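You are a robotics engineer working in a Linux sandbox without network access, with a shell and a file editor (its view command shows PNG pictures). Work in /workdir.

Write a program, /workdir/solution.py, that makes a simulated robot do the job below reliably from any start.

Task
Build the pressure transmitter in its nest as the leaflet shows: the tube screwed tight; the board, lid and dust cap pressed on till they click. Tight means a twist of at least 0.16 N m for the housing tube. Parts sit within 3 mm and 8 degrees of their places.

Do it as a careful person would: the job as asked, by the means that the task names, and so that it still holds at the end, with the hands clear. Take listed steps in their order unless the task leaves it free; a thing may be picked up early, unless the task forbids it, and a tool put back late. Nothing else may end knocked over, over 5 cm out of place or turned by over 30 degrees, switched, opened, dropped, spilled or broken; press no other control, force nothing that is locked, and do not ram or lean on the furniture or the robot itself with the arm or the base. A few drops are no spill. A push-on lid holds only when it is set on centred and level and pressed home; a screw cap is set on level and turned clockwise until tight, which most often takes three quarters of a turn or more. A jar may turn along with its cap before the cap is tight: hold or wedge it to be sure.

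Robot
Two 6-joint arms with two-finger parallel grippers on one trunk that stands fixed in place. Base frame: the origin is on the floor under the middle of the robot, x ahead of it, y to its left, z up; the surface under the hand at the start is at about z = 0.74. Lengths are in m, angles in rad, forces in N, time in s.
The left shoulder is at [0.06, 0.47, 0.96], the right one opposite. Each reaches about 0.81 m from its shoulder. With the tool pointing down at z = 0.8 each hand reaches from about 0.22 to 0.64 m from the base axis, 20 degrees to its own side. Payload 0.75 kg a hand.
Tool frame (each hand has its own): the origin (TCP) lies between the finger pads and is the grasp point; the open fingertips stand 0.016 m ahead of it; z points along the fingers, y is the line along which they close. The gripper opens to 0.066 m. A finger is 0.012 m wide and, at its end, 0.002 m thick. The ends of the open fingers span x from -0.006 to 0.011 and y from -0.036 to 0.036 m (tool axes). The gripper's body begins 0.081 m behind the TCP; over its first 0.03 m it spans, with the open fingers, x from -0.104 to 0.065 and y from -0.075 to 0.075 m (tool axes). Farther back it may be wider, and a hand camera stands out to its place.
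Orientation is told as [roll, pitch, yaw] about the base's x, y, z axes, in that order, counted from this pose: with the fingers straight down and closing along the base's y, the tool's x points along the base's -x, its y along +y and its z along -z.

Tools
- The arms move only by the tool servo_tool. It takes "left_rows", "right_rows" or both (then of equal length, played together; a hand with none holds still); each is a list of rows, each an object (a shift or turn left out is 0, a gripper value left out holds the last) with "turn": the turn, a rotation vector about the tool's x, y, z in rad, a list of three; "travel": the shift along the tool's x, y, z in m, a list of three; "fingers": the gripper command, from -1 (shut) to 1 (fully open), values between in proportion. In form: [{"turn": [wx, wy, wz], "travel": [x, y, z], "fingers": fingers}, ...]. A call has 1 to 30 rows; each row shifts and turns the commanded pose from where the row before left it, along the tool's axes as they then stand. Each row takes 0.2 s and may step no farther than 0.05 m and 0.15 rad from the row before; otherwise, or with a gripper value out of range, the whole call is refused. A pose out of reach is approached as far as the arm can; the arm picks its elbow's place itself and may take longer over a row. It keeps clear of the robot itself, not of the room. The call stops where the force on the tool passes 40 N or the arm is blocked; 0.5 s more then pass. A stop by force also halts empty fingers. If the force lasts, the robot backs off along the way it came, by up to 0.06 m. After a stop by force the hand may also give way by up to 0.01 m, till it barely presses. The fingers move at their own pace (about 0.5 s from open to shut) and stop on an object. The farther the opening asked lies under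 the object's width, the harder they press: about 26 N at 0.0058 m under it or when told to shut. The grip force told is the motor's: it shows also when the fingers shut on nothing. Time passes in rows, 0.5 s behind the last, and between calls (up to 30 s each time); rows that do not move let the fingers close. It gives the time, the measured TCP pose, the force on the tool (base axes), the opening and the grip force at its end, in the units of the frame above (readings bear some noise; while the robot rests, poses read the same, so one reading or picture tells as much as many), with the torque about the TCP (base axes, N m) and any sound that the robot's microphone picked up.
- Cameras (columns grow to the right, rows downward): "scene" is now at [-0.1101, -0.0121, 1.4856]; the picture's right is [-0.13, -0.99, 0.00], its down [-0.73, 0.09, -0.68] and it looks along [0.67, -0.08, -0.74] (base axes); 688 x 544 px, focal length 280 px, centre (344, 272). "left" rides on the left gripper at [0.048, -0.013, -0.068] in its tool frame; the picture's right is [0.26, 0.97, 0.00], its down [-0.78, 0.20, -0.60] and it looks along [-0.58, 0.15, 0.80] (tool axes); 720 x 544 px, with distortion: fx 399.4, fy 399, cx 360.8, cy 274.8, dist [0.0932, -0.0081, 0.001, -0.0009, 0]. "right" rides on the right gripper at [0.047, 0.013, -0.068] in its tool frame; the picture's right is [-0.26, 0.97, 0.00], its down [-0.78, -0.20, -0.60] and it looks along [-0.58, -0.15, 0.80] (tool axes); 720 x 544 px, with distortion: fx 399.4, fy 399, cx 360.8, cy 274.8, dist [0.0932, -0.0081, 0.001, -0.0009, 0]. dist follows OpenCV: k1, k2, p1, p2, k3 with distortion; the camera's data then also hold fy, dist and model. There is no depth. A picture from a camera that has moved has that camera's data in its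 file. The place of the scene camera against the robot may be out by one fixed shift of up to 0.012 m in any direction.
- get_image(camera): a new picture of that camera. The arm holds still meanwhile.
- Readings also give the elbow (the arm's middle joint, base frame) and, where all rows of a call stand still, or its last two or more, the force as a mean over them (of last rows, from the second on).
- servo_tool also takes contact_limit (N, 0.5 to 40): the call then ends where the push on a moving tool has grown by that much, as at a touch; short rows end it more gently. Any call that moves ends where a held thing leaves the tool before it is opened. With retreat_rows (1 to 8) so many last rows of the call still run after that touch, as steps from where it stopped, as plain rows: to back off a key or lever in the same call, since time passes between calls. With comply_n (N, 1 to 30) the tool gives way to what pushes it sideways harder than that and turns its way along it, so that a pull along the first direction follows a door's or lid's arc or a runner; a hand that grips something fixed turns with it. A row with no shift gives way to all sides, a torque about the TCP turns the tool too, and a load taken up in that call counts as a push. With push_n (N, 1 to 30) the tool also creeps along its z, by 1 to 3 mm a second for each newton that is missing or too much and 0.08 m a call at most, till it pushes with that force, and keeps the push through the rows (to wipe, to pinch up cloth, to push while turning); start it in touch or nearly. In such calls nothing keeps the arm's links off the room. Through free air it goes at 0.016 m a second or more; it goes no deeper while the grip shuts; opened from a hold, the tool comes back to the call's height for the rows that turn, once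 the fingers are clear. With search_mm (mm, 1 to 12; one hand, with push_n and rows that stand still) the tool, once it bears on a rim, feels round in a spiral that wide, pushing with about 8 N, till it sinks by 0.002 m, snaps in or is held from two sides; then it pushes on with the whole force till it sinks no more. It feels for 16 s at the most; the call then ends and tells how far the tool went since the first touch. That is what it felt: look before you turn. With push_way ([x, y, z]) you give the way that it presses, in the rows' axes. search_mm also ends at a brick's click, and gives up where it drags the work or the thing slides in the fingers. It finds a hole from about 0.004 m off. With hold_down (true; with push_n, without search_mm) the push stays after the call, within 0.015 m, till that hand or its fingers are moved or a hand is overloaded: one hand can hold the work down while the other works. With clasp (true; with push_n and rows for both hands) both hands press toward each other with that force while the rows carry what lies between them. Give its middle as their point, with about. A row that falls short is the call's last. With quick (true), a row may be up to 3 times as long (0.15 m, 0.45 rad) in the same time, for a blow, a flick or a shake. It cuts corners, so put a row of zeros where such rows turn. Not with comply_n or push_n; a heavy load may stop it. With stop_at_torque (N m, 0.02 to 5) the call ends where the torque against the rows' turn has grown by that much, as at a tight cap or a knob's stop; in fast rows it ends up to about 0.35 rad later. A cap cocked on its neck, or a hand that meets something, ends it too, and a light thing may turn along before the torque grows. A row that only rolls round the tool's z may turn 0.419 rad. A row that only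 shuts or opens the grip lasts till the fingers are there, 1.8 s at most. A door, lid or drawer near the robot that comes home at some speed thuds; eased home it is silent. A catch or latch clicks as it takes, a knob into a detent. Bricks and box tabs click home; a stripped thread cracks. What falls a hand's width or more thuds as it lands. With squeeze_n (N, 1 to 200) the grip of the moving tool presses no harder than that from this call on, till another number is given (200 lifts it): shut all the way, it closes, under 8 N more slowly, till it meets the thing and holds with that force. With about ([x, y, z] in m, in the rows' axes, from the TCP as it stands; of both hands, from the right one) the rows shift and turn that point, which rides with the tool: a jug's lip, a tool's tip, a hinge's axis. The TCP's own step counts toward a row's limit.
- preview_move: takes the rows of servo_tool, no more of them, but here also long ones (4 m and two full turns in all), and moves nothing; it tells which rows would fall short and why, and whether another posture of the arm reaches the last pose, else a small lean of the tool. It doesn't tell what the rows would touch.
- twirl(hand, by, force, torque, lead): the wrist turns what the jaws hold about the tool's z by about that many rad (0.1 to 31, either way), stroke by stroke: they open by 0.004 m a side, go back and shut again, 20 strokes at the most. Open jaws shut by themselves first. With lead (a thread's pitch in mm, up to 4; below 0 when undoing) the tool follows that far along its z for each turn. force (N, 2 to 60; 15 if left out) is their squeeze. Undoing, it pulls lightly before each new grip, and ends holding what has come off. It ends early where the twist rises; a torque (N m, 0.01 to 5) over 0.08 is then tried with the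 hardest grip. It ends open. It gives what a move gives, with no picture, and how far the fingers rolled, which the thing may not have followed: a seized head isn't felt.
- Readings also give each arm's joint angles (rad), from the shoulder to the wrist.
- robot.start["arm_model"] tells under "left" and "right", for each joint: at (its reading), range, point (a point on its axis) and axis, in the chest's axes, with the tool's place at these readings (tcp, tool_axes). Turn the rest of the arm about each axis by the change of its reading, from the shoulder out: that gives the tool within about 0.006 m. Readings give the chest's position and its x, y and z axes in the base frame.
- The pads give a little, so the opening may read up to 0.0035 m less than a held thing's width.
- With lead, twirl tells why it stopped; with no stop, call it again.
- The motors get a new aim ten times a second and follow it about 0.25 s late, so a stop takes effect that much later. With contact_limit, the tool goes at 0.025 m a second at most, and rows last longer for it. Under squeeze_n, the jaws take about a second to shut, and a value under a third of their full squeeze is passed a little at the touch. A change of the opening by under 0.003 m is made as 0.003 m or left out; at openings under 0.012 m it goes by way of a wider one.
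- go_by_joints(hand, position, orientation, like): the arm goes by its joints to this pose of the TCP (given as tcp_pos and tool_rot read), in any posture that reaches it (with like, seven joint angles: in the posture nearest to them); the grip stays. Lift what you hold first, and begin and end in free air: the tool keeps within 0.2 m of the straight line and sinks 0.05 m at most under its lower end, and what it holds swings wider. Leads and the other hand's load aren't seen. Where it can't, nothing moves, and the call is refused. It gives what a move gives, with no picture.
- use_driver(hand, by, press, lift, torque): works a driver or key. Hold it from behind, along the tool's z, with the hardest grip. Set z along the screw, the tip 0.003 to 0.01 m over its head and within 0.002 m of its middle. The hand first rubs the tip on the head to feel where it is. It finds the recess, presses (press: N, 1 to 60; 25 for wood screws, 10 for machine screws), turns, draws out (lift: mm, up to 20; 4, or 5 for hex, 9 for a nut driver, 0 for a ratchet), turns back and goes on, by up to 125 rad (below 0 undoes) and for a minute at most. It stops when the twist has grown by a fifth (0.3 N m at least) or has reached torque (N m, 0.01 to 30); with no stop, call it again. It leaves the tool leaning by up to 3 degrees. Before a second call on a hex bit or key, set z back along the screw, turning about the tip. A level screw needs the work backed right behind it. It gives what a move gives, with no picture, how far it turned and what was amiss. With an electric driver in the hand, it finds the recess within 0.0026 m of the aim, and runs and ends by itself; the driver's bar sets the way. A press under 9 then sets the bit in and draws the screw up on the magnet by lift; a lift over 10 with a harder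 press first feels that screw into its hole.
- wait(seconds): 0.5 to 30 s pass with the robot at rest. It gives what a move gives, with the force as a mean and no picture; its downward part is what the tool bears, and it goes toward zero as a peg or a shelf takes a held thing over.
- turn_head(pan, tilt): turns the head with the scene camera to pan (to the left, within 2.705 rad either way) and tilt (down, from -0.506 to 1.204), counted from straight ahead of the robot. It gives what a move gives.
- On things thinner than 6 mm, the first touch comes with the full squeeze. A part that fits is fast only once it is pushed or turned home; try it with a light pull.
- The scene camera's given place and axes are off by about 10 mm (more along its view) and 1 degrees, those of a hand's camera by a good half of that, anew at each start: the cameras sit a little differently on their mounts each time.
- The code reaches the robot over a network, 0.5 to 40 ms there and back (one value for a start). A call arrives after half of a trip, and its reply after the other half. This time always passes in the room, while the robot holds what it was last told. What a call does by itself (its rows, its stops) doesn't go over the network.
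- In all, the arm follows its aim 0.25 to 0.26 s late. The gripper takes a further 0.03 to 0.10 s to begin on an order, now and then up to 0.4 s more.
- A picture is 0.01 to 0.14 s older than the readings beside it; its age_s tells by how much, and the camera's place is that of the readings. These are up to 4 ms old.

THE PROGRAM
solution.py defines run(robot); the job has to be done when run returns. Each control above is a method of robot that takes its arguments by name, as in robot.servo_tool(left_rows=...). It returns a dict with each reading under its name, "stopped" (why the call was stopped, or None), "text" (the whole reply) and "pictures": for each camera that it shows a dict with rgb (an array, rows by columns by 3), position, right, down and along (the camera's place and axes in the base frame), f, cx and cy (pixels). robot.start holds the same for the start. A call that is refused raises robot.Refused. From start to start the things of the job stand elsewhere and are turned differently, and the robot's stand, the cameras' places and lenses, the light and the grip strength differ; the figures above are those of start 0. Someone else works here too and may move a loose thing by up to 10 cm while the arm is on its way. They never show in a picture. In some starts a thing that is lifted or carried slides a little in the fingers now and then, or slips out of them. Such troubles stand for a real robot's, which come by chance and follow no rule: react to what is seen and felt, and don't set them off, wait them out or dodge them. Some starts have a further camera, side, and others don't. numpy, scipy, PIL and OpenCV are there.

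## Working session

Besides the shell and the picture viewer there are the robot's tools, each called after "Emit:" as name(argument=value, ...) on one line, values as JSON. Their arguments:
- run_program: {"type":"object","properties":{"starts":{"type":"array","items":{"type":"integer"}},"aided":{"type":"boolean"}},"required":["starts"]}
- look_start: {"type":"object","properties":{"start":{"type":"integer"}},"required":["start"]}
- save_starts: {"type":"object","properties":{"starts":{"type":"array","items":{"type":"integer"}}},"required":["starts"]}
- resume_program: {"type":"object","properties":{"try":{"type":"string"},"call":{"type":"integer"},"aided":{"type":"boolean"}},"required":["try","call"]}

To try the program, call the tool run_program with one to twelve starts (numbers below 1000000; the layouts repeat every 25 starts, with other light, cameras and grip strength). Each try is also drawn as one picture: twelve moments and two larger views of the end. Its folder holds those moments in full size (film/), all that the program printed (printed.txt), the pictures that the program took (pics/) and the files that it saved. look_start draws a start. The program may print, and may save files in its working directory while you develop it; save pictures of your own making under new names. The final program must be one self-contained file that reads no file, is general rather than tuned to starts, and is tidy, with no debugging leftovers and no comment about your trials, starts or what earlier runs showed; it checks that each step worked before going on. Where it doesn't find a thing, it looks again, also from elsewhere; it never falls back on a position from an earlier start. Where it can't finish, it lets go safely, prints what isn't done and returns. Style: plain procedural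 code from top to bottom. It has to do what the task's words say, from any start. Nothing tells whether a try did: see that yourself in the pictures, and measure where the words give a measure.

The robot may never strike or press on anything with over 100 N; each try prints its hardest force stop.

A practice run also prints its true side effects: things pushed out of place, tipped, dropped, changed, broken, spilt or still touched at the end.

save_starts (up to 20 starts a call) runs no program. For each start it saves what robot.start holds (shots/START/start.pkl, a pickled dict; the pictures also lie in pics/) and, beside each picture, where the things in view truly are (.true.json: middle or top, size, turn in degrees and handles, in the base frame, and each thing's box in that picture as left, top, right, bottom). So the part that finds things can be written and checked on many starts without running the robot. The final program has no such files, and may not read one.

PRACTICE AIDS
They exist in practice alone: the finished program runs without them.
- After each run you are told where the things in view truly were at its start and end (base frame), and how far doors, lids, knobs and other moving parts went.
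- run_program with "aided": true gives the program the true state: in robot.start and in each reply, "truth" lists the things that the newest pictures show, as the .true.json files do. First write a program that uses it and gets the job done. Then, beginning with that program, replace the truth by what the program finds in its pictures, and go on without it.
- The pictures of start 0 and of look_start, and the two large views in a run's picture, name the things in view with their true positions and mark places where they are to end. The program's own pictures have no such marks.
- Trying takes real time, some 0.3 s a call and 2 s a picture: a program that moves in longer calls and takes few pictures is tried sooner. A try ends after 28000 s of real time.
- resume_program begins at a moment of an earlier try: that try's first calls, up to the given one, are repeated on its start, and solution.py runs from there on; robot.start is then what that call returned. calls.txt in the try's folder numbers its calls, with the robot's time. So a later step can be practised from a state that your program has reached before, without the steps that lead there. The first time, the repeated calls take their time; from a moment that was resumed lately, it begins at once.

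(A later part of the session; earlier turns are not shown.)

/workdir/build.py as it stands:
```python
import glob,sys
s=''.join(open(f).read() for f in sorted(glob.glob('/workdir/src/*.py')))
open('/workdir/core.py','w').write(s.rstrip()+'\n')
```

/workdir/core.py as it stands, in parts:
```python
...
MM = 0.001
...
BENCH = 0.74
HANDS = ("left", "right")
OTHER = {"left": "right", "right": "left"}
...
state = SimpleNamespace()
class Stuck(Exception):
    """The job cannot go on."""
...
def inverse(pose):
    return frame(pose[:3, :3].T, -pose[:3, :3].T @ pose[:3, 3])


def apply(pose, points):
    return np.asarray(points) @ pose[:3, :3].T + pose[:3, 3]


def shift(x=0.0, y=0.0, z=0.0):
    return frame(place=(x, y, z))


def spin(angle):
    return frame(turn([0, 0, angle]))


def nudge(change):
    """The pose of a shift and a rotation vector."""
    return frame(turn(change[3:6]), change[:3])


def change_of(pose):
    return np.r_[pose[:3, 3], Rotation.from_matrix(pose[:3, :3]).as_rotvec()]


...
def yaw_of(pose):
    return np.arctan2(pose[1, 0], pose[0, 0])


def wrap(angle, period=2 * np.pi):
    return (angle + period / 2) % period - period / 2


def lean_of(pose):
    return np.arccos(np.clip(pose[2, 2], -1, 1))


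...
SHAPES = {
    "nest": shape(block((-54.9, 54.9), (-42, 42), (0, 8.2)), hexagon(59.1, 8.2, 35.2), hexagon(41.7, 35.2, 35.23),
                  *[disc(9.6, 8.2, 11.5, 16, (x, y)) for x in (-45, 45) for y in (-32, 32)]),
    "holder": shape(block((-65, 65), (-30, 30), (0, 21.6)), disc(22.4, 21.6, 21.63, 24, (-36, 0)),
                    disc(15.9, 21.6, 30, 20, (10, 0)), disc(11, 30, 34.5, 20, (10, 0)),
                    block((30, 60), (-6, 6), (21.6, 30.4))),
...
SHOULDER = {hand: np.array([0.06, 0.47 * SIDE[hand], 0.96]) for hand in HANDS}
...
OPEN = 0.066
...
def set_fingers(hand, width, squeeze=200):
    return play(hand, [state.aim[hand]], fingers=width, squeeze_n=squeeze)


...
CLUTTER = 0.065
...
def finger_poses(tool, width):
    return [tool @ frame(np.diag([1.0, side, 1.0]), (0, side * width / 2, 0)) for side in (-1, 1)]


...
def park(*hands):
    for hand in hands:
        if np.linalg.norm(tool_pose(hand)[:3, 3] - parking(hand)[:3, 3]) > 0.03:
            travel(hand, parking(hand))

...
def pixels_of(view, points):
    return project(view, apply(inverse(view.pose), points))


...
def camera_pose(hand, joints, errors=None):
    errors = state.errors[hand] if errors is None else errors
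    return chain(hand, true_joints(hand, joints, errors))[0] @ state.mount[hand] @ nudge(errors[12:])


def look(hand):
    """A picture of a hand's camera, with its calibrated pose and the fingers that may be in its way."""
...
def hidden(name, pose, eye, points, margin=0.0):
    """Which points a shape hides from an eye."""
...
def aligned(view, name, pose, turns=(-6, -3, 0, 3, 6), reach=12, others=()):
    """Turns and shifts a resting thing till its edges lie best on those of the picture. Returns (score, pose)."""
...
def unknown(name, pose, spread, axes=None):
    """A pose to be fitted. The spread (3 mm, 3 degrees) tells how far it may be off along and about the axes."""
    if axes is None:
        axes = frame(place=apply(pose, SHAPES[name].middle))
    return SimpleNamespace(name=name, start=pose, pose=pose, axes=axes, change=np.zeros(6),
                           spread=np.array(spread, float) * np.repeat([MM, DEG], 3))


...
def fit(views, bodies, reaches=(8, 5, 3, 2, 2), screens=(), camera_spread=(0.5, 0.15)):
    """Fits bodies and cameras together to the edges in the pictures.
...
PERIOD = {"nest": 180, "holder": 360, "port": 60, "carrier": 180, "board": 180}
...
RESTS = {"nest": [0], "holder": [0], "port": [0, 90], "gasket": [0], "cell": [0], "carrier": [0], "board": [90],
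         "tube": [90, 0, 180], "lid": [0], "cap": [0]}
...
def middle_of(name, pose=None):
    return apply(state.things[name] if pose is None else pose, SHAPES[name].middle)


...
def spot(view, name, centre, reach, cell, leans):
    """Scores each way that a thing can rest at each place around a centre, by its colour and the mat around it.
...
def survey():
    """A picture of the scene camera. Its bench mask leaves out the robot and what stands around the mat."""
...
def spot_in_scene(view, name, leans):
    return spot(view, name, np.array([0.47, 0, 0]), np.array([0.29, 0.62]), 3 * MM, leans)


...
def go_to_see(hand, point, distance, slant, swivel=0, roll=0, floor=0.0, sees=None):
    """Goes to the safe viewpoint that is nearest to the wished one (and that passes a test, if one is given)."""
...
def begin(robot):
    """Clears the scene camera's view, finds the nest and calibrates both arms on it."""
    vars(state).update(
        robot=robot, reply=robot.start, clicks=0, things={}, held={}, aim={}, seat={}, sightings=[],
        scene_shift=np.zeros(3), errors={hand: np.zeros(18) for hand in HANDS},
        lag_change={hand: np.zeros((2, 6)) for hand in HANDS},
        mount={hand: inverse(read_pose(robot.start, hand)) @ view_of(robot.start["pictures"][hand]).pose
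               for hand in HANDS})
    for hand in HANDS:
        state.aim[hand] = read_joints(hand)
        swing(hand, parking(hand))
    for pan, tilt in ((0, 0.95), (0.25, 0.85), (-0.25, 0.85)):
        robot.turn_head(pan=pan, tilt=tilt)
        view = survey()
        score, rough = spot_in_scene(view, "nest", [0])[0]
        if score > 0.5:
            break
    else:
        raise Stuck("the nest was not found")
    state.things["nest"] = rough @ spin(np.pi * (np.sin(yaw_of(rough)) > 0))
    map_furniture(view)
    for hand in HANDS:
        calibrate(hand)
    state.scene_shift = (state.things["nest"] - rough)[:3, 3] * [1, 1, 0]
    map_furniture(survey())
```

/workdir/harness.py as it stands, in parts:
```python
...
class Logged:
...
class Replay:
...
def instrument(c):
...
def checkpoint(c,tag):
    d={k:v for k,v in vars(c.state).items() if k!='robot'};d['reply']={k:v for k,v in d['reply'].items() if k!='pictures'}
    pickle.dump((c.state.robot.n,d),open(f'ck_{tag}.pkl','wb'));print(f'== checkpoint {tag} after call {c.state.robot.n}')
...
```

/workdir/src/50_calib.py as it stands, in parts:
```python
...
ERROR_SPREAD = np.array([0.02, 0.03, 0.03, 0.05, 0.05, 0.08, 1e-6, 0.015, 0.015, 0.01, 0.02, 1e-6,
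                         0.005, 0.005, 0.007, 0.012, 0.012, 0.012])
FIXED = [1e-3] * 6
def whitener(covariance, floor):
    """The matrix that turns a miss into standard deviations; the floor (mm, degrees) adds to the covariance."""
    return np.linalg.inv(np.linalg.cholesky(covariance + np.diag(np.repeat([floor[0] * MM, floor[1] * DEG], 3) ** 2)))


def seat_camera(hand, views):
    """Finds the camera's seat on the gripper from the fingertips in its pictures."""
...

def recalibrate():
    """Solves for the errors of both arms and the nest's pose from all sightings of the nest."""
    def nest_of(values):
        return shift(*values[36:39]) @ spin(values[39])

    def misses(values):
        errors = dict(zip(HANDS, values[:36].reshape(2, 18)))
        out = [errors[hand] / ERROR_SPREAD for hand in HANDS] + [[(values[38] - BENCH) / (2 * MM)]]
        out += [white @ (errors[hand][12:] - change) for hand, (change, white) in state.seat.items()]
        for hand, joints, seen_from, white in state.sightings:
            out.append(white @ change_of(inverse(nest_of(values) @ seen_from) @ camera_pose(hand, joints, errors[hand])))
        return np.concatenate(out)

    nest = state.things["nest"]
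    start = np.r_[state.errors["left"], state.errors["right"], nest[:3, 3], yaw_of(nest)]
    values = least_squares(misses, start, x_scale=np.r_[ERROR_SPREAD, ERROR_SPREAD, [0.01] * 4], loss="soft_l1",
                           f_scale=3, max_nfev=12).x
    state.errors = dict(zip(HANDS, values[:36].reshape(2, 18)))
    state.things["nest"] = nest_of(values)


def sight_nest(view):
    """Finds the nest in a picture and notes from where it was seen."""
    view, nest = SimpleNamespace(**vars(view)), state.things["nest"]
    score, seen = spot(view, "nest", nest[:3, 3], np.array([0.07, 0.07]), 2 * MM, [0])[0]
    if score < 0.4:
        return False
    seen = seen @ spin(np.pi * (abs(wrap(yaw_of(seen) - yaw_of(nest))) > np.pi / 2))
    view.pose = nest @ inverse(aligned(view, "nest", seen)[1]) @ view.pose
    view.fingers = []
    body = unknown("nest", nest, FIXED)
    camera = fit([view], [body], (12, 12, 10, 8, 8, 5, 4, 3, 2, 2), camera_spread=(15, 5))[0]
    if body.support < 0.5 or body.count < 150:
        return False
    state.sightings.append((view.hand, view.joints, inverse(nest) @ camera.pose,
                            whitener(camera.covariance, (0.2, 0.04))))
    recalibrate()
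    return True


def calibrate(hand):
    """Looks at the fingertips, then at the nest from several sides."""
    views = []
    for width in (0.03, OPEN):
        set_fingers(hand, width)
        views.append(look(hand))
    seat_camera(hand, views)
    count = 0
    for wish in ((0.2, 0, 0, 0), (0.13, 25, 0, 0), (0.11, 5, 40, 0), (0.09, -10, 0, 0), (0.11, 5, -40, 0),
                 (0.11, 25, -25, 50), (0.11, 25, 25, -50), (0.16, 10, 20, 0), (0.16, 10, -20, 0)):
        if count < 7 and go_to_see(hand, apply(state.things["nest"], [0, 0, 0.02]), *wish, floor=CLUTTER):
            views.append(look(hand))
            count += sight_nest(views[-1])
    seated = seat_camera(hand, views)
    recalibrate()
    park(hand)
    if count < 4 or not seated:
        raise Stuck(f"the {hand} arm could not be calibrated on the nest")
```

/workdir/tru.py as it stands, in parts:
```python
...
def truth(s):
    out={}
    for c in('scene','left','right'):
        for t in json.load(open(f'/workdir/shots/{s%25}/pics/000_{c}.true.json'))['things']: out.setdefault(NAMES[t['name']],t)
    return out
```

View /workdir/v/a.png

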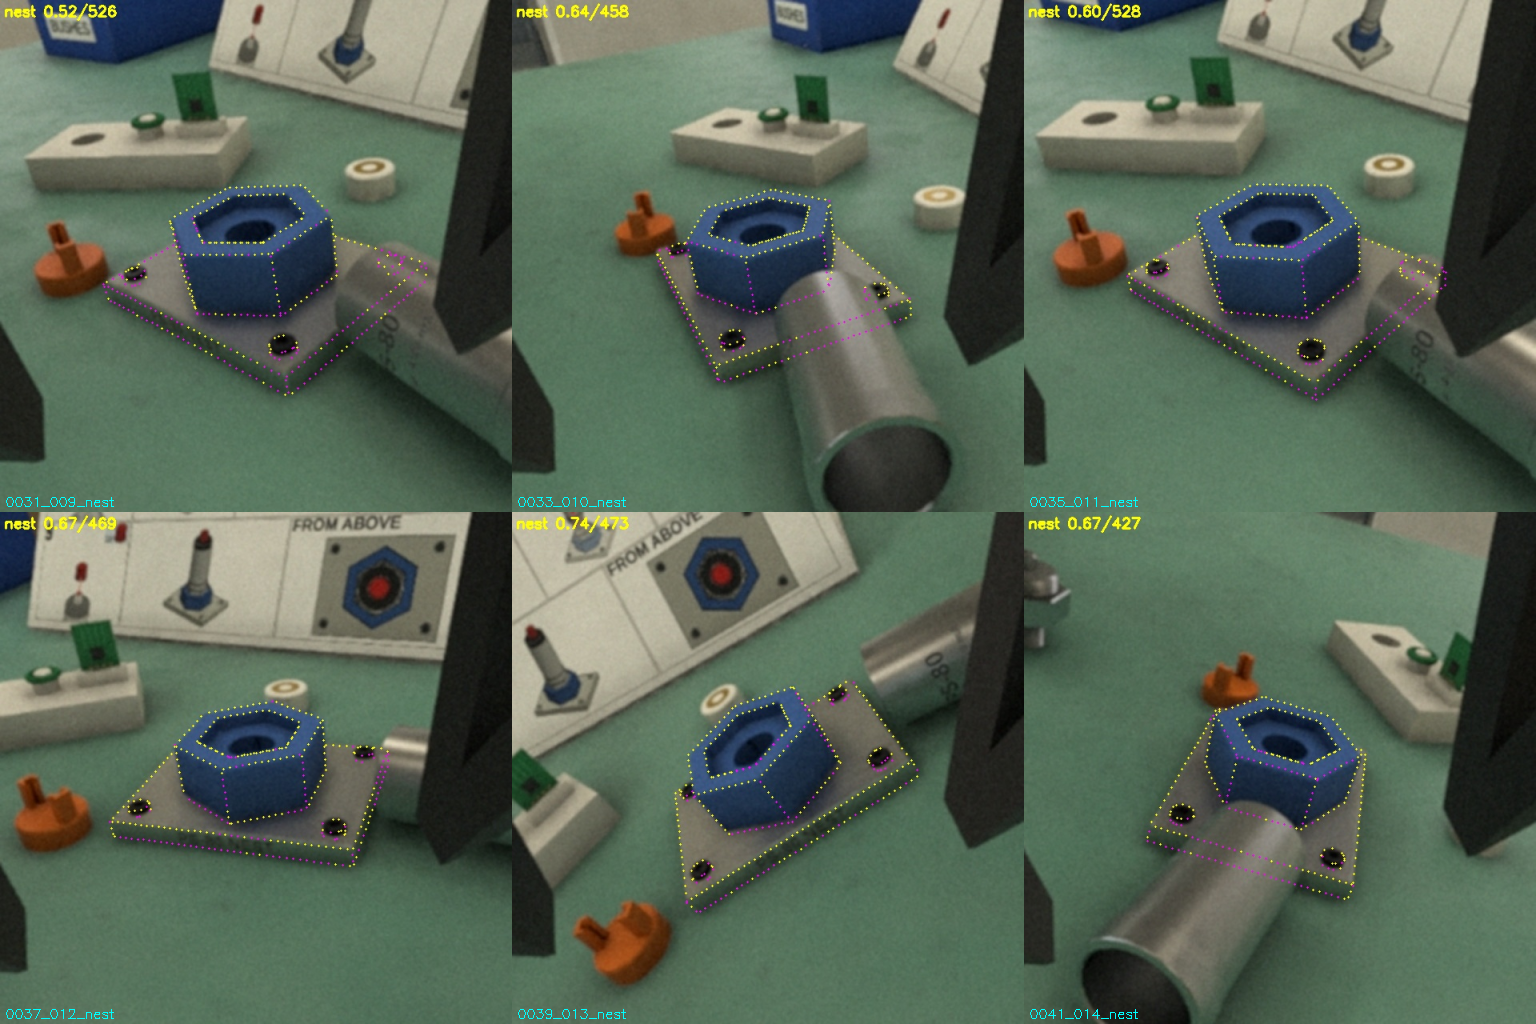

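```bash
cd /workdir && python3 - <<'E'
s=open('src/50_calib.py').read()
i=s.index('def recalibrate')
s=s[:i]+'''def recalibrate():
    """Solves for the errors of both arms and the nest's pose from all sightings of the nest."""
    def nest_of(values):
        return shift(*values[36:39]) @ spin(values[39])

    def misses(values):
        errors = dict(zip(HANDS, values[:36].reshape(2, 18)))
        out = [errors[hand] / ERROR_SPREAD for hand in HANDS] + [[(values[38] - BENCH) / MM]]
        out += [white @ (errors[hand][12:] - change) for hand, (change, white) in state.seat.items()]
        for view in state.sightings:
            camera = camera_pose(view.hand, view.joints, errors[view.hand])
            out.append(view.white @ change_of(inverse(nest_of(values) @ view.seen_from) @ camera))
        return np.concatenate(out)

    nest = state.things["nest"]
    start = np.r_[state.errors["left"], state.errors["right"], nest[:3, 3], yaw_of(nest)]
    values = least_squares(misses, start, x_scale=np.r_[ERROR_SPREAD, ERROR_SPREAD, [0.01] * 4], loss="soft_l1",
                           f_scale=3, max_nfev=8).x
    state.errors = dict(zip(HANDS, values[:36].reshape(2, 18)))
    state.things["nest"] = nest_of(values)


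def place_camera(view, reaches):
    """Notes in a view from where it saw the nest. Tells whether the nest's edges were found."""
    nest = unknown("nest", state.things["nest"], FIXED)
    camera = fit([view], [nest], reaches, camera_spread=(15, 5))[0]
    view.seen_from, view.white = inverse(nest.pose) @ camera.pose, whitener(camera.covariance, (0.2, 0.04))
    return nest.support > 0.45 and nest.count > 150


def sight_nest(view):
    """Finds the nest in a picture and adds that to the calibration."""
    nest = state.things["nest"]
    score, seen = spot(view, "nest", nest[:3, 3], np.array([0.07, 0.07]), 2 * MM, [0])[0]
    seen = seen @ spin(np.pi * (abs(wrap(yaw_of(seen) - yaw_of(nest))) > np.pi / 2))
    view.pose, view.fingers = nest @ inverse(aligned(view, "nest", seen)[1]) @ view.pose, []
    if score < 0.4 or not place_camera(view, (12, 12, 10, 8, 8, 5, 4, 3, 2, 2)):
        return False
    state.sightings.append(view)
    recalibrate()
    return True


def calibrate(hand):
    """Looks at the fingertips, then at the nest from several sides."""
    views = []
    for width in (0.03, OPEN):
        set_fingers(hand, width)
        views.append(look(hand))
    seat_camera(hand, views)
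    count = 0
    for wish in ((0.2, 0, 0, 0), (0.13, 25, 0, 0), (0.11, 5, 40, 0), (0.09, -10, 0, 0), (0.11, 5, -40, 0),
                 (0.11, 25, -25, 50), (0.11, 25, 25, -50), (0.16, 10, 20, 0), (0.16, 10, -20, 0)):
        if count < 7 and go_to_see(hand, apply(state.things["nest"], [0, 0, 0.02]), *wish, floor=CLUTTER):
            views.append(look(hand))
            count += sight_nest(views[-1])
    park(hand)
    if count < 4 or not seat_camera(hand, views):
        raise Stuck(f"the {hand} arm could not be calibrated on the nest")


def refine_calibration():
    """Reads all pictures of the nest again, starting from where the calibration puts their cameras."""
    for reach in (4, 3, 2, 2):
        for view in state.sightings:
            view.pose = camera_pose(view.hand, view.joints)
            place_camera(view, (reach, reach))
        recalibrate()
'''
open('src/50_calib.py','w').write(s)
s=open('src/90_run.py').read()
s=s.replace('''        calibrate(hand)
''','''        calibrate(hand)
    refine_calibration()
''')
open('src/90_run.py','w').write(s)
E
python3 build.py; cat > t2.py <<'E'
import core as c, harness as H, numpy as np, sys,pickle
for s in sys.argv[1:]:
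    r=H.Replay(f'runs/009_start{s}/replies.pkl');c.begin(r);N=c.state.things['nest']
    print(s,N[:3,3]*1000,np.degrees(c.yaw_of(N)))
    for h in c.HANDS: print(c.state.errors[h]*1000, c.state.seat[h][0]*1000)
    R=[]
    for v in c.state.sightings:
        cam=c.camera_pose(v.hand,v.joints);d=c.change_of(c.inverse(N@v.seen_from)@cam)
        P=c.apply(N,[0,0,.03]);e=c.apply(c.inverse(cam),P)-c.apply(c.inverse(N@v.seen_from),P)
        R.append(np.r_[e*1000,d[3:]*1000,np.linalg.norm(v.white@d)])
    R=np.array(R);print('rms',np.sqrt((R**2).mean(0)),'max',np.abs(R).max(0))
    del c.state.robot;pickle.dump(vars(c.state),open(f'v/cal{s}.pkl','wb'))
E
python3 t2.py 1 9 & python3 t2.py 19 4; wait
```

```text
1 [454.63   1.84 739.51] -89.48161288789161
[  6.52   1.28  -0.2   -1.24  -5.02 -79.8   -0.    -6.94   2.7   -0.12  -4.46   0.     3.95   2.48   3.44   3.12   4.29  -4.43] [ 4.3   2.45  3.44  2.99  4.15 -4.55]
[  5.25   1.19   2.5  -12.17 -34.81 -33.03  -0.    -0.15  -4.76  -1.37   1.99   0.    -3.27   3.97   1.7    7.73  -1.     6.7 ] [-3.66  3.94  1.74  6.52 -1.83  6.69]
rms [0.13 0.09 0.28 2.61 2.63 0.76 1.57] max [0.24 0.16 0.61 4.79 5.28 1.51 2.25]
9 [503.5  195.21 738.76] -90.6221340877736
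[ -4.76   2.84   1.5   -5.03 -29.22 -75.07   0.   -12.03  -4.26   0.35   5.26  -0.     1.98  -0.82   0.17  -2.92  -0.22   7.3 ] [ 2.1  -0.81  0.48 -7.41 -1.19  6.63]
[-32.8   -6.03  -3.93  59.03  38.17  -8.7   -0.     1.44   1.23   1.32   4.23   0.    -6.32   2.87  -0.41   1.45  -1.43 -16.01] [ -6.73   2.91  -0.44   2.78   3.18 -15.3 ]
rms [0.12 0.13 0.33 3.84 4.95 2.28 1.33] max [ 0.21  0.27  0.73  9.02 11.25  6.83  1.8 ]
19 [ 503.65 -199.55  739.57] -89.56450517534425
[ -3.78   1.8   -0.32  17.37 -16.12 -19.43   0.     1.25  -1.41   0.97  -3.53  -0.     1.23  -2.68 -10.92 -10.69   5.17   4.23] [  1.36  -2.88 -10.93 -13.49   4.8    3.79]
[ -2.35   4.33  -8.16   0.9   -4.54 -14.23   0.    -7.73   4.01  -0.15  -0.73  -0.     6.65  -5.95  -2.49  -0.95  -1.15   3.  ] [ 6.49 -6.1  -2.31 -5.86 -3.35  3.37]
rms [0.19 0.08 0.19 1.95 1.9  1.23 1.18] max [0.37 0.19 0.42 3.83 3.79 3.19 1.72]
4 [558.07  46.87 739.54] -90.30248169322445
[  0.41   5.8   -9.93 -10.08 -32.62 107.86  -0.    -4.46  -5.95   0.53  -5.48   0.    -4.84  -4.86  -1.25  -2.88   6.38  -7.66] [-4.87 -4.87 -0.97 -8.99  7.07 -8.39]
[ -7.37  -3.35  -0.31   3.67 -22.3   21.36  -0.     2.99  -2.76   1.79  -4.55  -0.     3.65  -1.97  -0.63   1.78  -1.59  -5.49] [ 3.76 -2.05 -0.5  -1.35 -4.83 -5.77]
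rms [0.15 0.13 0.2  2.27 1.6  0.72 1.24] max [0.25 0.33 0.49 5.92 3.61 1.51 1.82]
```

```bash
cd /workdir && cat > src/60_find.py <<'E'

# ---------------------------------------------------------------- finding the loose things

LOOSE = ("holder", "tube", "port", "lid", "cell", "carrier", "cap")
ON_HOLDER = {"gasket": shift(10 * MM, 0, 30 * MM), "board": shift(45 * MM, 0, 22.2 * MM)}


def things_but(*names):
    return [(name, pose) for name, pose in state.things.items() if name not in names]


def measured(views, name, pose, spread, reaches=(8, 5, 3, 2, 2)):
    body = unknown(name, pose, spread)
    fit(views, [body], reaches, things_but(name))
    return body


def recognise(view, name, place, reach=0.045):
    """The fitted body of a thing that rests near a place, or None."""
    spotted = spot(view, name, place, np.array([reach, reach]), (1 + (name == "holder")) * MM, RESTS[name])
    bodies = []
    for score, pose in spotted[:10]:
        if score > max(0.3, spotted[0][0] - 0.12):
            pose = aligned(view, name, pose, others=things_but(name))[1]
            bodies.append(measured([view], name, pose, (6, 6, 1, 0.7, 0.7, 8)))
            bodies[-1].merit = bodies[-1].support + 0.5 * score
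    best = max(bodies, key=lambda body: body.merit, default=None)
    return best if best and best.support > 0.45 and best.count > 40 else None


def in_sight(hand, name, pose):
    """A test of tool poses: whether the camera would see a thing past the others."""
    points = apply(pose, SHAPES[name].corners[::5])

    def sees(tool):
        eye = (tool @ state.mount[hand])[:3, 3]
        return np.any([hidden(other, place, eye, points) for other, place in things_but(name, *ON_HOLDER)], 0).mean() < 0.15
    return sees


def nearer_hand(point):
    return min(HANDS, key=lambda hand: np.linalg.norm(point - SHOULDER[hand]) + 9 * (hand in state.held))


def examine(name, rough, wish=(0.09, 0, 0)):
    """Looks closely at the place where a thing seems to be, and notes its pose if it is there."""
    point = middle_of(name, rough)
    hand = nearer_hand(point)
    park(OTHER[hand])
    if not (go_to_see(hand, point, *wish, floor=CLUTTER, sees=in_sight(hand, name, rough))
            or go_to_see(hand, point, *wish, floor=CLUTTER)):
        return False
    view = look(hand)
    riders = [n for n in ON_HOLDER if name == "holder" and n in state.on_holder]
    for rider in riders:
        state.things.pop(rider, None)
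    body = recognise(view, name, point)
    if body is None:
        return False
    state.things[name] = body.pose
    for rider in riders:
        state.things[rider] = body.pose @ ON_HOLDER[rider]
    return True


def candidates(view, name):
    """The places at which the scene camera may be seeing a thing, the likeliest first."""
    found = []
    for score, pose in spot_in_scene(view, name, RESTS[name]):
        if score > 0.2 and all(np.linalg.norm(middle_of(name, pose) - middle_of(name, p)) > 0.04 for p in found):
            found.append(pose)
    return found[:3]


def find(name):
    """Searches the bench for a thing: with the scene camera first, then with the hands' cameras, patch by patch."""
    last = state.things.pop(name, None)
    park(*HANDS)
    places = candidates(survey(), name) + [last] * (last is not None)
    for wish in ((0.09, 0, 0), (0.09, -10, 40), (0.09, 10, -40)):
        if any(examine(name, pose, wish) for pose in places):
            return
    for x, y in itertools.product((0.55, 0.35), (0.0, 0.2, -0.2, 0.4, -0.4)):
        point = np.array([x, y, BENCH])
        hand = nearer_hand(point)
        park(OTHER[hand])
        if go_to_see(hand, point, 0.2, -10, floor=CLUTTER):
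            score, pose = spot(look(hand), name, point, np.array([0.14, 0.14]), 2 * MM, RESTS[name])[0]
            if score > 0.3 and examine(name, pose):
                return
    raise Stuck(f"the {name} was not found")


def take_stock():
    view = survey()
    for name in LOOSE:
        for pose in candidates(view, name)[:1]:
            state.things[name] = pose
    for name in sorted(LOOSE, key=lambda n: (n != "holder", -middle_of(n)[1] if n in state.things else 9)):
        if name not in state.things or not examine(name, state.things[name]):
            find(name)
E
sed -i 's/clicks=0, things={}/clicks=0, on_holder=set(ON_HOLDER), things={}/' src/90_run.py
cat >> harness.py <<'E'
NAMES={'pressure port':'port','sealing gasket':'gasket','measuring cell':'cell','board carrier':'carrier','circuit board':'board','housing tube':'tube','connector lid':'lid','dust cap':'cap','parts holder':'holder','transmitter leaflet':'leaflet'}
LOG=None
def log(*a):
    global LOG
    if LOG is None: LOG=open('log.txt','w')
    print(*a,file=LOG,flush=True)
def compare(c,truth,out=print):
    for t in truth.values():
        n=NAMES.get(t['name'])
        if n in c.state.things:
            p=c.state.things[n];lean=np.degrees(c.lean_of(p));yaw=np.degrees(c.yaw_of(p) if lean<45 else np.arctan2(p[1,2],p[0,2]))
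            per=360 if lean>45 else c.PERIOD.get(n,1e-9)
            out(f"{n:8s}",np.array(t['centre']),(c.middle_of(n)-t['centre'])*1000,'lean %.1f/%s'%(lean,t['tilt']),'dyaw %.1f'%c.wrap(yaw-t['yaw'],per))
E
cat > solution.py <<'E'
import sys; sys.path.insert(0,'/workdir')
import core as c, harness as H, numpy as np, time
def run(robot):
    r=H.Logged(robot)
    c.begin(r)
    H.checkpoint(c,'cal')
    H.instrument(c)
    c.take_stock()
    H.checkpoint(c,'stock')
    H.compare(c,r.truth,H.log)
    print(time.process_time())
E
sed -i "s/    d={k:v for k,v in vars(c.state).items() if k!='robot'};/    d={k:v for k,v in vars(c.state).items() if k!='robot'};d['sightings']=[type(v)(**{k:x for k,x in vars(v).items() if k in('hand','joints','seen_from','white')}) for v in d['sightings']];/" harness.py
python3 build.py && python3 -c "import core"
```

```text
(no output)
```

Emit:
run_program(starts=[1,2,8,20,13,5], aided=true)

```text
start 1: the program crashed; ended at 162 s after 99 calls; force stops 0; side effects: none; picture: runs/010_start1/film.png
truly, at the start (base frame, m): pressure port middle [0.543, 0.083, 0.766], turned -62.0 degrees; sealing gasket middle [0.438, 0.134, 0.772], turned -91.0 degrees; measuring cell middle [0.451, 0.256, 0.747], turned -76.0 degrees; board carrier middle [0.513, -0.044, 0.752], turned 55.0 degrees; circuit board middle [0.438, 0.099, 0.781], turned -91.0 degrees; housing tube middle [0.414, -0.259, 0.761], turned -66.0 degrees; connector lid middle [0.445, -0.16, 0.754], turned 113.0 degrees; dust cap middle [0.515, -0.115, 0.748], turned 138.0 degrees; parts holder middle [0.438, 0.144, 0.757], turned -91.0 degrees
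truly, at the end (base frame, m): pressure port middle [0.543, 0.083, 0.766], turned -62.0 degrees; measuring cell middle [0.451, 0.256, 0.747], turned -76.0 degrees; board carrier middle [0.513, -0.044, 0.752], turned 55.0 degrees; circuit board middle [0.438, 0.099, 0.781], turned -91.0 degrees; housing tube middle [0.414, -0.259, 0.761], turned -66.0 degrees; connector lid middle [0.445, -0.16, 0.754], turned 113.0 degrees; dust cap middle [0.515, -0.115, 0.748], turned 138.0 degrees; parts holder middle [0.438, 0.144, 0.757], turned -91.0 degrees
== checkpoint cal after call 43
Traceback (most recent call last):
  File "solution.py", line 8, in run
    c.take_stock()
    ~~~~~~~~~~~~^^
  File "/workdir/core.py", line 1001, in take_stock
    find(name)
    ~~~~^^^^^^
  File "/workdir/core.py", line 991, in find
    raise Stuck(f"the {name} was not found")
core.Stuck: the port was not found

start 2: the program ran to its end; ended at 121 s after 71 calls; force stops 0; side effects: none; picture: runs/010_start2/film.png
truly, at the start (base frame, m): pressure port middle [0.399, 0.102, 0.766], turned 15.0 degrees; sealing gasket middle [0.501, 0.256, 0.772], turned -81.0 degrees; measuring cell middle [0.607, 0.18, 0.747], turned -77.0 degrees; board carrier middle [0.558, 0.077, 0.752], turned 55.0 degrees; circuit board middle [0.507, 0.221, 0.781], turned -81.0 degrees; housing tube middle [0.565, -0.004, 0.761], turned -27.0 degrees; connector lid middle [0.518, -0.179, 0.754], turned 6.0 degrees; dust cap middle [0.447, -0.019, 0.748], turned -178.0 degrees; parts holder middle [0.5, 0.266, 0.757], turned -81.0 degrees
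truly, at the end (base frame, m): pressure port middle [0.399, 0.102, 0.766], turned 15.0 degrees; measuring cell middle [0.607, 0.18, 0.747], turned -77.0 degrees; board carrier middle [0.558, 0.077, 0.752], turned 55.0 degrees; circuit board middle [0.507, 0.221, 0.781], turned -81.0 degrees; housing tube middle [0.565, -0.004, 0.761], turned -27.0 degrees; connector lid middle [0.518, -0.179, 0.754], turned 6.0 degrees; dust cap middle [0.447, -0.019, 0.748], turned -178.0 degrees; parts holder middle [0.5, 0.266, 0.757], turned -81.0 degrees; sensor cover middle [0.85, -0.39, 0.764], turned -93.0 degrees
== checkpoint cal after call 43
== checkpoint stock after call 71
21.586141881

start 8: the program crashed; ended at 35 s after 23 calls; force stops 0; side effects: none; picture: runs/010_start8/film.png
truly, at the start (base frame, m): pressure port middle [0.251, 0.208, 0.764], turned 75.0 degrees; sealing gasket middle [0.379, 0.185, 0.772], turned -64.0 degrees; measuring cell middle [0.341, 0.02, 0.747], turned 51.0 degrees; board carrier middle [0.339, 0.33, 0.752], turned -67.0 degrees; circuit board middle [0.394, 0.153, 0.781], turned -64.0 degrees; housing tube middle [0.541, -0.104, 0.761], turned -55.0 degrees; connector lid middle [0.534, 0.01, 0.754], turned -133.0 degrees; dust cap middle [0.497, -0.198, 0.748], turned -172.0 degrees; parts holder middle [0.374, 0.194, 0.757], turned -64.0 degrees; transmitter leaflet middle [0.738, 0.064, 0.873], turned -81.0 degrees
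truly, at the end (base frame, m): pressure port middle [0.251, 0.208, 0.764], turned 75.0 degrees; sealing gasket middle [0.379, 0.185, 0.772], turned -64.0 degrees; measuring cell middle [0.341, 0.02, 0.747], turned 51.0 degrees; board carrier middle [0.339, 0.33, 0.752], turned -67.0 degrees; circuit board middle [0.394, 0.153, 0.781], turned -64.0 degrees; housing tube middle [0.541, -0.104, 0.761], turned -55.0 degrees; connector lid middle [0.534, 0.01, 0.754], turned -133.0 degrees; dust cap middle [0.497, -0.198, 0.748], turned -172.0 degrees; parts holder middle [0.374, 0.194, 0.757], turned -64.0 degrees
Traceback (most recent call last):
  File "solution.py", line 5, in run
    c.begin(r)
    ~~~~~~~^^^
  File "/workdir/core.py", line 1027, in begin
    calibrate(hand)
    ~~~~~~~~~^^^^^^
  File "/workdir/core.py", line 891, in calibrate
    raise Stuck(f"the {hand} arm could not be calibrated on the nest")
core.Stuck: the left arm could not be calibrated on the nest

start 20: the program crashed; ended at 35 s after 23 calls; force stops 0; side effects: none; picture: runs/010_start20/film.png
truly, at the start (base frame, m): pressure port middle [0.485, 0.198, 0.76], turned 79.0 degrees; sealing gasket middle [0.575, 0.212, 0.772], turned -63.0 degrees; measuring cell middle [0.556, -0.085, 0.747], turned 99.0 degrees; board carrier middle [0.492, 0.098, 0.752], turned 154.0 degrees; circuit board middle [0.59, 0.18, 0.781], turned -63.0 degrees; housing tube middle [0.39, -0.008, 0.761], turned -146.0 degrees; connector lid middle [0.485, -0.12, 0.754], turned -60.0 degrees; dust cap middle [0.465, -0.178, 0.748], turned -88.0 degrees; parts holder middle [0.57, 0.221, 0.757], turned -63.0 degrees
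truly, at the end (base frame, m): pressure port middle [0.485, 0.198, 0.76], turned 79.0 degrees; sealing gasket middle [0.575, 0.212, 0.772], turned -63.0 degrees; measuring cell middle [0.556, -0.085, 0.747], turned 99.0 degrees; board carrier middle [0.492, 0.098, 0.752], turned 154.0 degrees; circuit board middle [0.59, 0.18, 0.781], turned -63.0 degrees; housing tube middle [0.39, -0.008, 0.761], turned -146.0 degrees; connector lid middle [0.485, -0.12, 0.754], turned -60.0 degrees; dust cap middle [0.465, -0.178, 0.748], turned -88.0 degrees; parts holder middle [0.57, 0.221, 0.757], turned -63.0 degrees
Traceback (most recent call last):
  File "solution.py", line 5, in run
    c.begin(r)
    ~~~~~~~^^^
  File "/workdir/core.py", line 1027, in begin
    calibrate(hand)
    ~~~~~~~~~^^^^^^
  File "/workdir/core.py", line 891, in calibrate
    raise Stuck(f"the {hand} arm could not be calibrated on the nest")
core.Stuck: the left arm could not be calibrated on the nest

start 13: the program crashed; ended at 36 s after 23 calls; force stops 0; side effects: none; picture: runs/010_start13/film.png
truly, at the start (base frame, m): pressure port middle [0.463, -0.098, 0.766], turned 123.0 degrees; sealing gasket middle [0.512, 0.231, 0.772], turned -113.0 degrees; measuring cell middle [0.543, 0.109, 0.747], turned -1.0 degrees; board carrier middle [0.422, 0.131, 0.752], turned 180.0 degrees; circuit board middle [0.498, 0.199, 0.781], turned -113.0 degrees; housing tube middle [0.372, -0.063, 0.761], turned 108.0 degrees; connector lid middle [0.588, -0.16, 0.754], turned 118.0 degrees; dust cap middle [0.592, -0.021, 0.748], turned -72.0 degrees; parts holder middle [0.516, 0.24, 0.757], turned -113.0 degrees
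truly, at the end (base frame, m): pressure port middle [0.463, -0.098, 0.766], turned 123.0 degrees; sealing gasket middle [0.512, 0.231, 0.772], turned -113.0 degrees; measuring cell middle [0.543, 0.109, 0.747], turned -1.0 degrees; board carrier middle [0.422, 0.131, 0.752], turned 180.0 degrees; circuit board middle [0.498, 0.199, 0.781], turned -113.0 degrees; housing tube middle [0.372, -0.063, 0.761], turned 108.0 degrees; connector lid middle [0.588, -0.16, 0.754], turned 118.0 degrees; dust cap middle [0.592, -0.021, 0.748], turned -72.0 degrees; parts holder middle [0.516, 0.24, 0.757], turned -113.0 degrees
Traceback (most recent call last):
  File "solution.py", line 5, in run
    c.begin(r)
    ~~~~~~~^^^
  File "/workdir/core.py", line 1027, in begin
    calibrate(hand)
    ~~~~~~~~~^^^^^^
  File "/workdir/core.py", line 891, in calibrate
    raise Stuck(f"the {hand} arm could not be calibrated on the nest")
core.Stuck: the left arm could not be calibrated on the nest

start 5: the program crashed; ended at 183 s after 105 calls; force stops 0; side effects: none; picture: runs/010_start5/film.png
truly, at the start (base frame, m): pressure port middle [0.561, 0.115, 0.766], turned 52.0 degrees; sealing gasket middle [0.362, 0.168, 0.772], turned -100.0 degrees; measuring cell middle [0.506, 0.235, 0.747], turned -155.0 degrees; board carrier middle [0.522, 0.305, 0.752], turned 88.0 degrees; circuit board middle [0.356, 0.133, 0.781], turned -100.0 degrees; housing tube middle [0.43, -0.073, 0.761], turned -108.0 degrees; connector lid middle [0.542, -0.104, 0.754], turned -63.0 degrees; dust cap middle [0.523, -0.25, 0.748], turned -11.0 degrees; parts holder middle [0.364, 0.178, 0.757], turned -100.0 degrees
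truly, at the end (base frame, m): pressure port middle [0.561, 0.115, 0.766], turned 52.0 degrees; measuring cell middle [0.506, 0.235, 0.747], turned -155.0 degrees; board carrier middle [0.522, 0.305, 0.752], turned 88.0 degrees; circuit board middle [0.356, 0.133, 0.781], turned -100.0 degrees; housing tube middle [0.43, -0.073, 0.761], turned -108.0 degrees; connector lid middle [0.542, -0.104, 0.754], turned -63.0 degrees; dust cap middle [0.523, -0.25, 0.748], turned -11.0 degrees; parts holder middle [0.364, 0.178, 0.757], turned -100.0 degrees
== checkpoint cal after call 43
Traceback (most recent call last):
  File "solution.py", line 8, in run
    c.take_stock()
    ~~~~~~~~~~~~^^
  File "/workdir/core.py", line 1001, in take_stock
    find(name)
    ~~~~^^^^^^
  File "/workdir/core.py", line 991, in find
    raise Stuck(f"the {name} was not found")
core.Stuck: the port was not found
```

```bash
cd /workdir; for d in runs/010_*; do echo $d; cat $d/log.txt; done
```

```text
runs/010_start1
runs/010_start13
runs/010_start2
port     [0.4  0.1  0.77] [10.94  1.44 -2.95] lean 0.3/0 dyaw 3.7
gasket   [0.5  0.26 0.77] [ 9.76  2.11 -1.17] lean 0.2/0 dyaw -0.0
cell     [0.61 0.18 0.75] [ 9.75  2.92 -0.74] lean 0.3/0 dyaw 0.0
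carrier  [0.56 0.08 0.75] [10.98  2.61  0.06] lean 0.4/0 dyaw -0.4
board    [0.51 0.22 0.78] [ 9.44  2.59 -1.34] lean 0.2/0 dyaw 0.4
tube     [ 0.56 -0.    0.76] [11.62  1.86 -1.95] lean 89.8/91 dyaw -0.6
lid      [ 0.52 -0.18  0.75] [11.5   1.6  -0.74] lean 0.1/0 dyaw 0.0
cap      [ 0.45 -0.02  0.75] [ 7.51 -0.28  0.01] lean 0.0/0 dyaw 0.0
holder   [0.5  0.27 0.76] [ 9.17  1.97 -1.13] lean 0.2/0 dyaw 0.4
runs/010_start20
runs/010_start5
runs/010_start8cat: runs/010_start1/log.txt: No such file or directory
cat: runs/010_start13/log.txt: No such file or directory
cat: runs/010_start20/log.txt: No such file or directory
cat: runs/010_start5/log.txt: No such file or directory
cat: runs/010_start8/log.txt: No such file or directory
```

```bash
cd /workdir && cat > t2.py <<'E'
import core as c, harness as H, numpy as np, sys,pickle,cv2
ims=[]
sc=c.seat_camera
def s2(hand,views):
    ok=sc(hand,views);print('seat',ok,len(views),c.state.errors[hand][12:]*1000)
    if len(views)==2:
      for v in views:
        im=v.rgb[...,::-1].copy();im=np.clip(im*1.6,0,255).astype(np.uint8)
        w=type(v)(**vars(v));w.pose=c.state.mount[hand]@c.nudge(c.state.errors[hand][12:])
        for tip in c.finger_poses(np.eye(4),v.width):
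            for e in c.TIP_EDGES:
                for q in c.pixels_of(w,c.apply(tip,np.linspace(*e,12))): cv2.circle(im,(int(q[0]),int(q[1])),1,(0,255,255),-1)
        ims.append(cv2.resize(im[::-1,::-1],None,fx=.7,fy=.7,interpolation=cv2.INTER_AREA))
    return ok
c.seat_camera=s2
pc=c.place_camera
for s in sys.argv[1:]:
    r=H.Replay(f'runs/010_start{s}/replies.pkl')
    try: c.begin(r)
    except BaseException as e: print(e,len(c.state.sightings))
cv2.imwrite('v/a.png',np.vstack([np.hstack(ims[i:i+2]) for i in range(0,len(ims),2)]))
E
python3 t2.py 8 20 13
```

```text
seat True 2 [ -1.75  -8.35   8.99 -10.21   6.04  -3.14]
seat False 9 [-1.85 -7.94  8.72 -3.78  5.68 -2.06]
the left arm could not be calibrated on the nest 7
seat True 2 [ 3.18 -0.68 11.17  0.13 -0.91  4.96]
seat False 9 [ 3.19 -0.72 10.93  3.45 -0.07  5.46]
the left arm could not be calibrated on the nest 7
seat True 2 [-3.37 -4.21 10.78 -0.85  2.5  -5.65]
seat False 9 [-3.23 -3.89 10.47  4.93 -0.24 -5.26]
the left arm could not be calibrated on the nest 7
```

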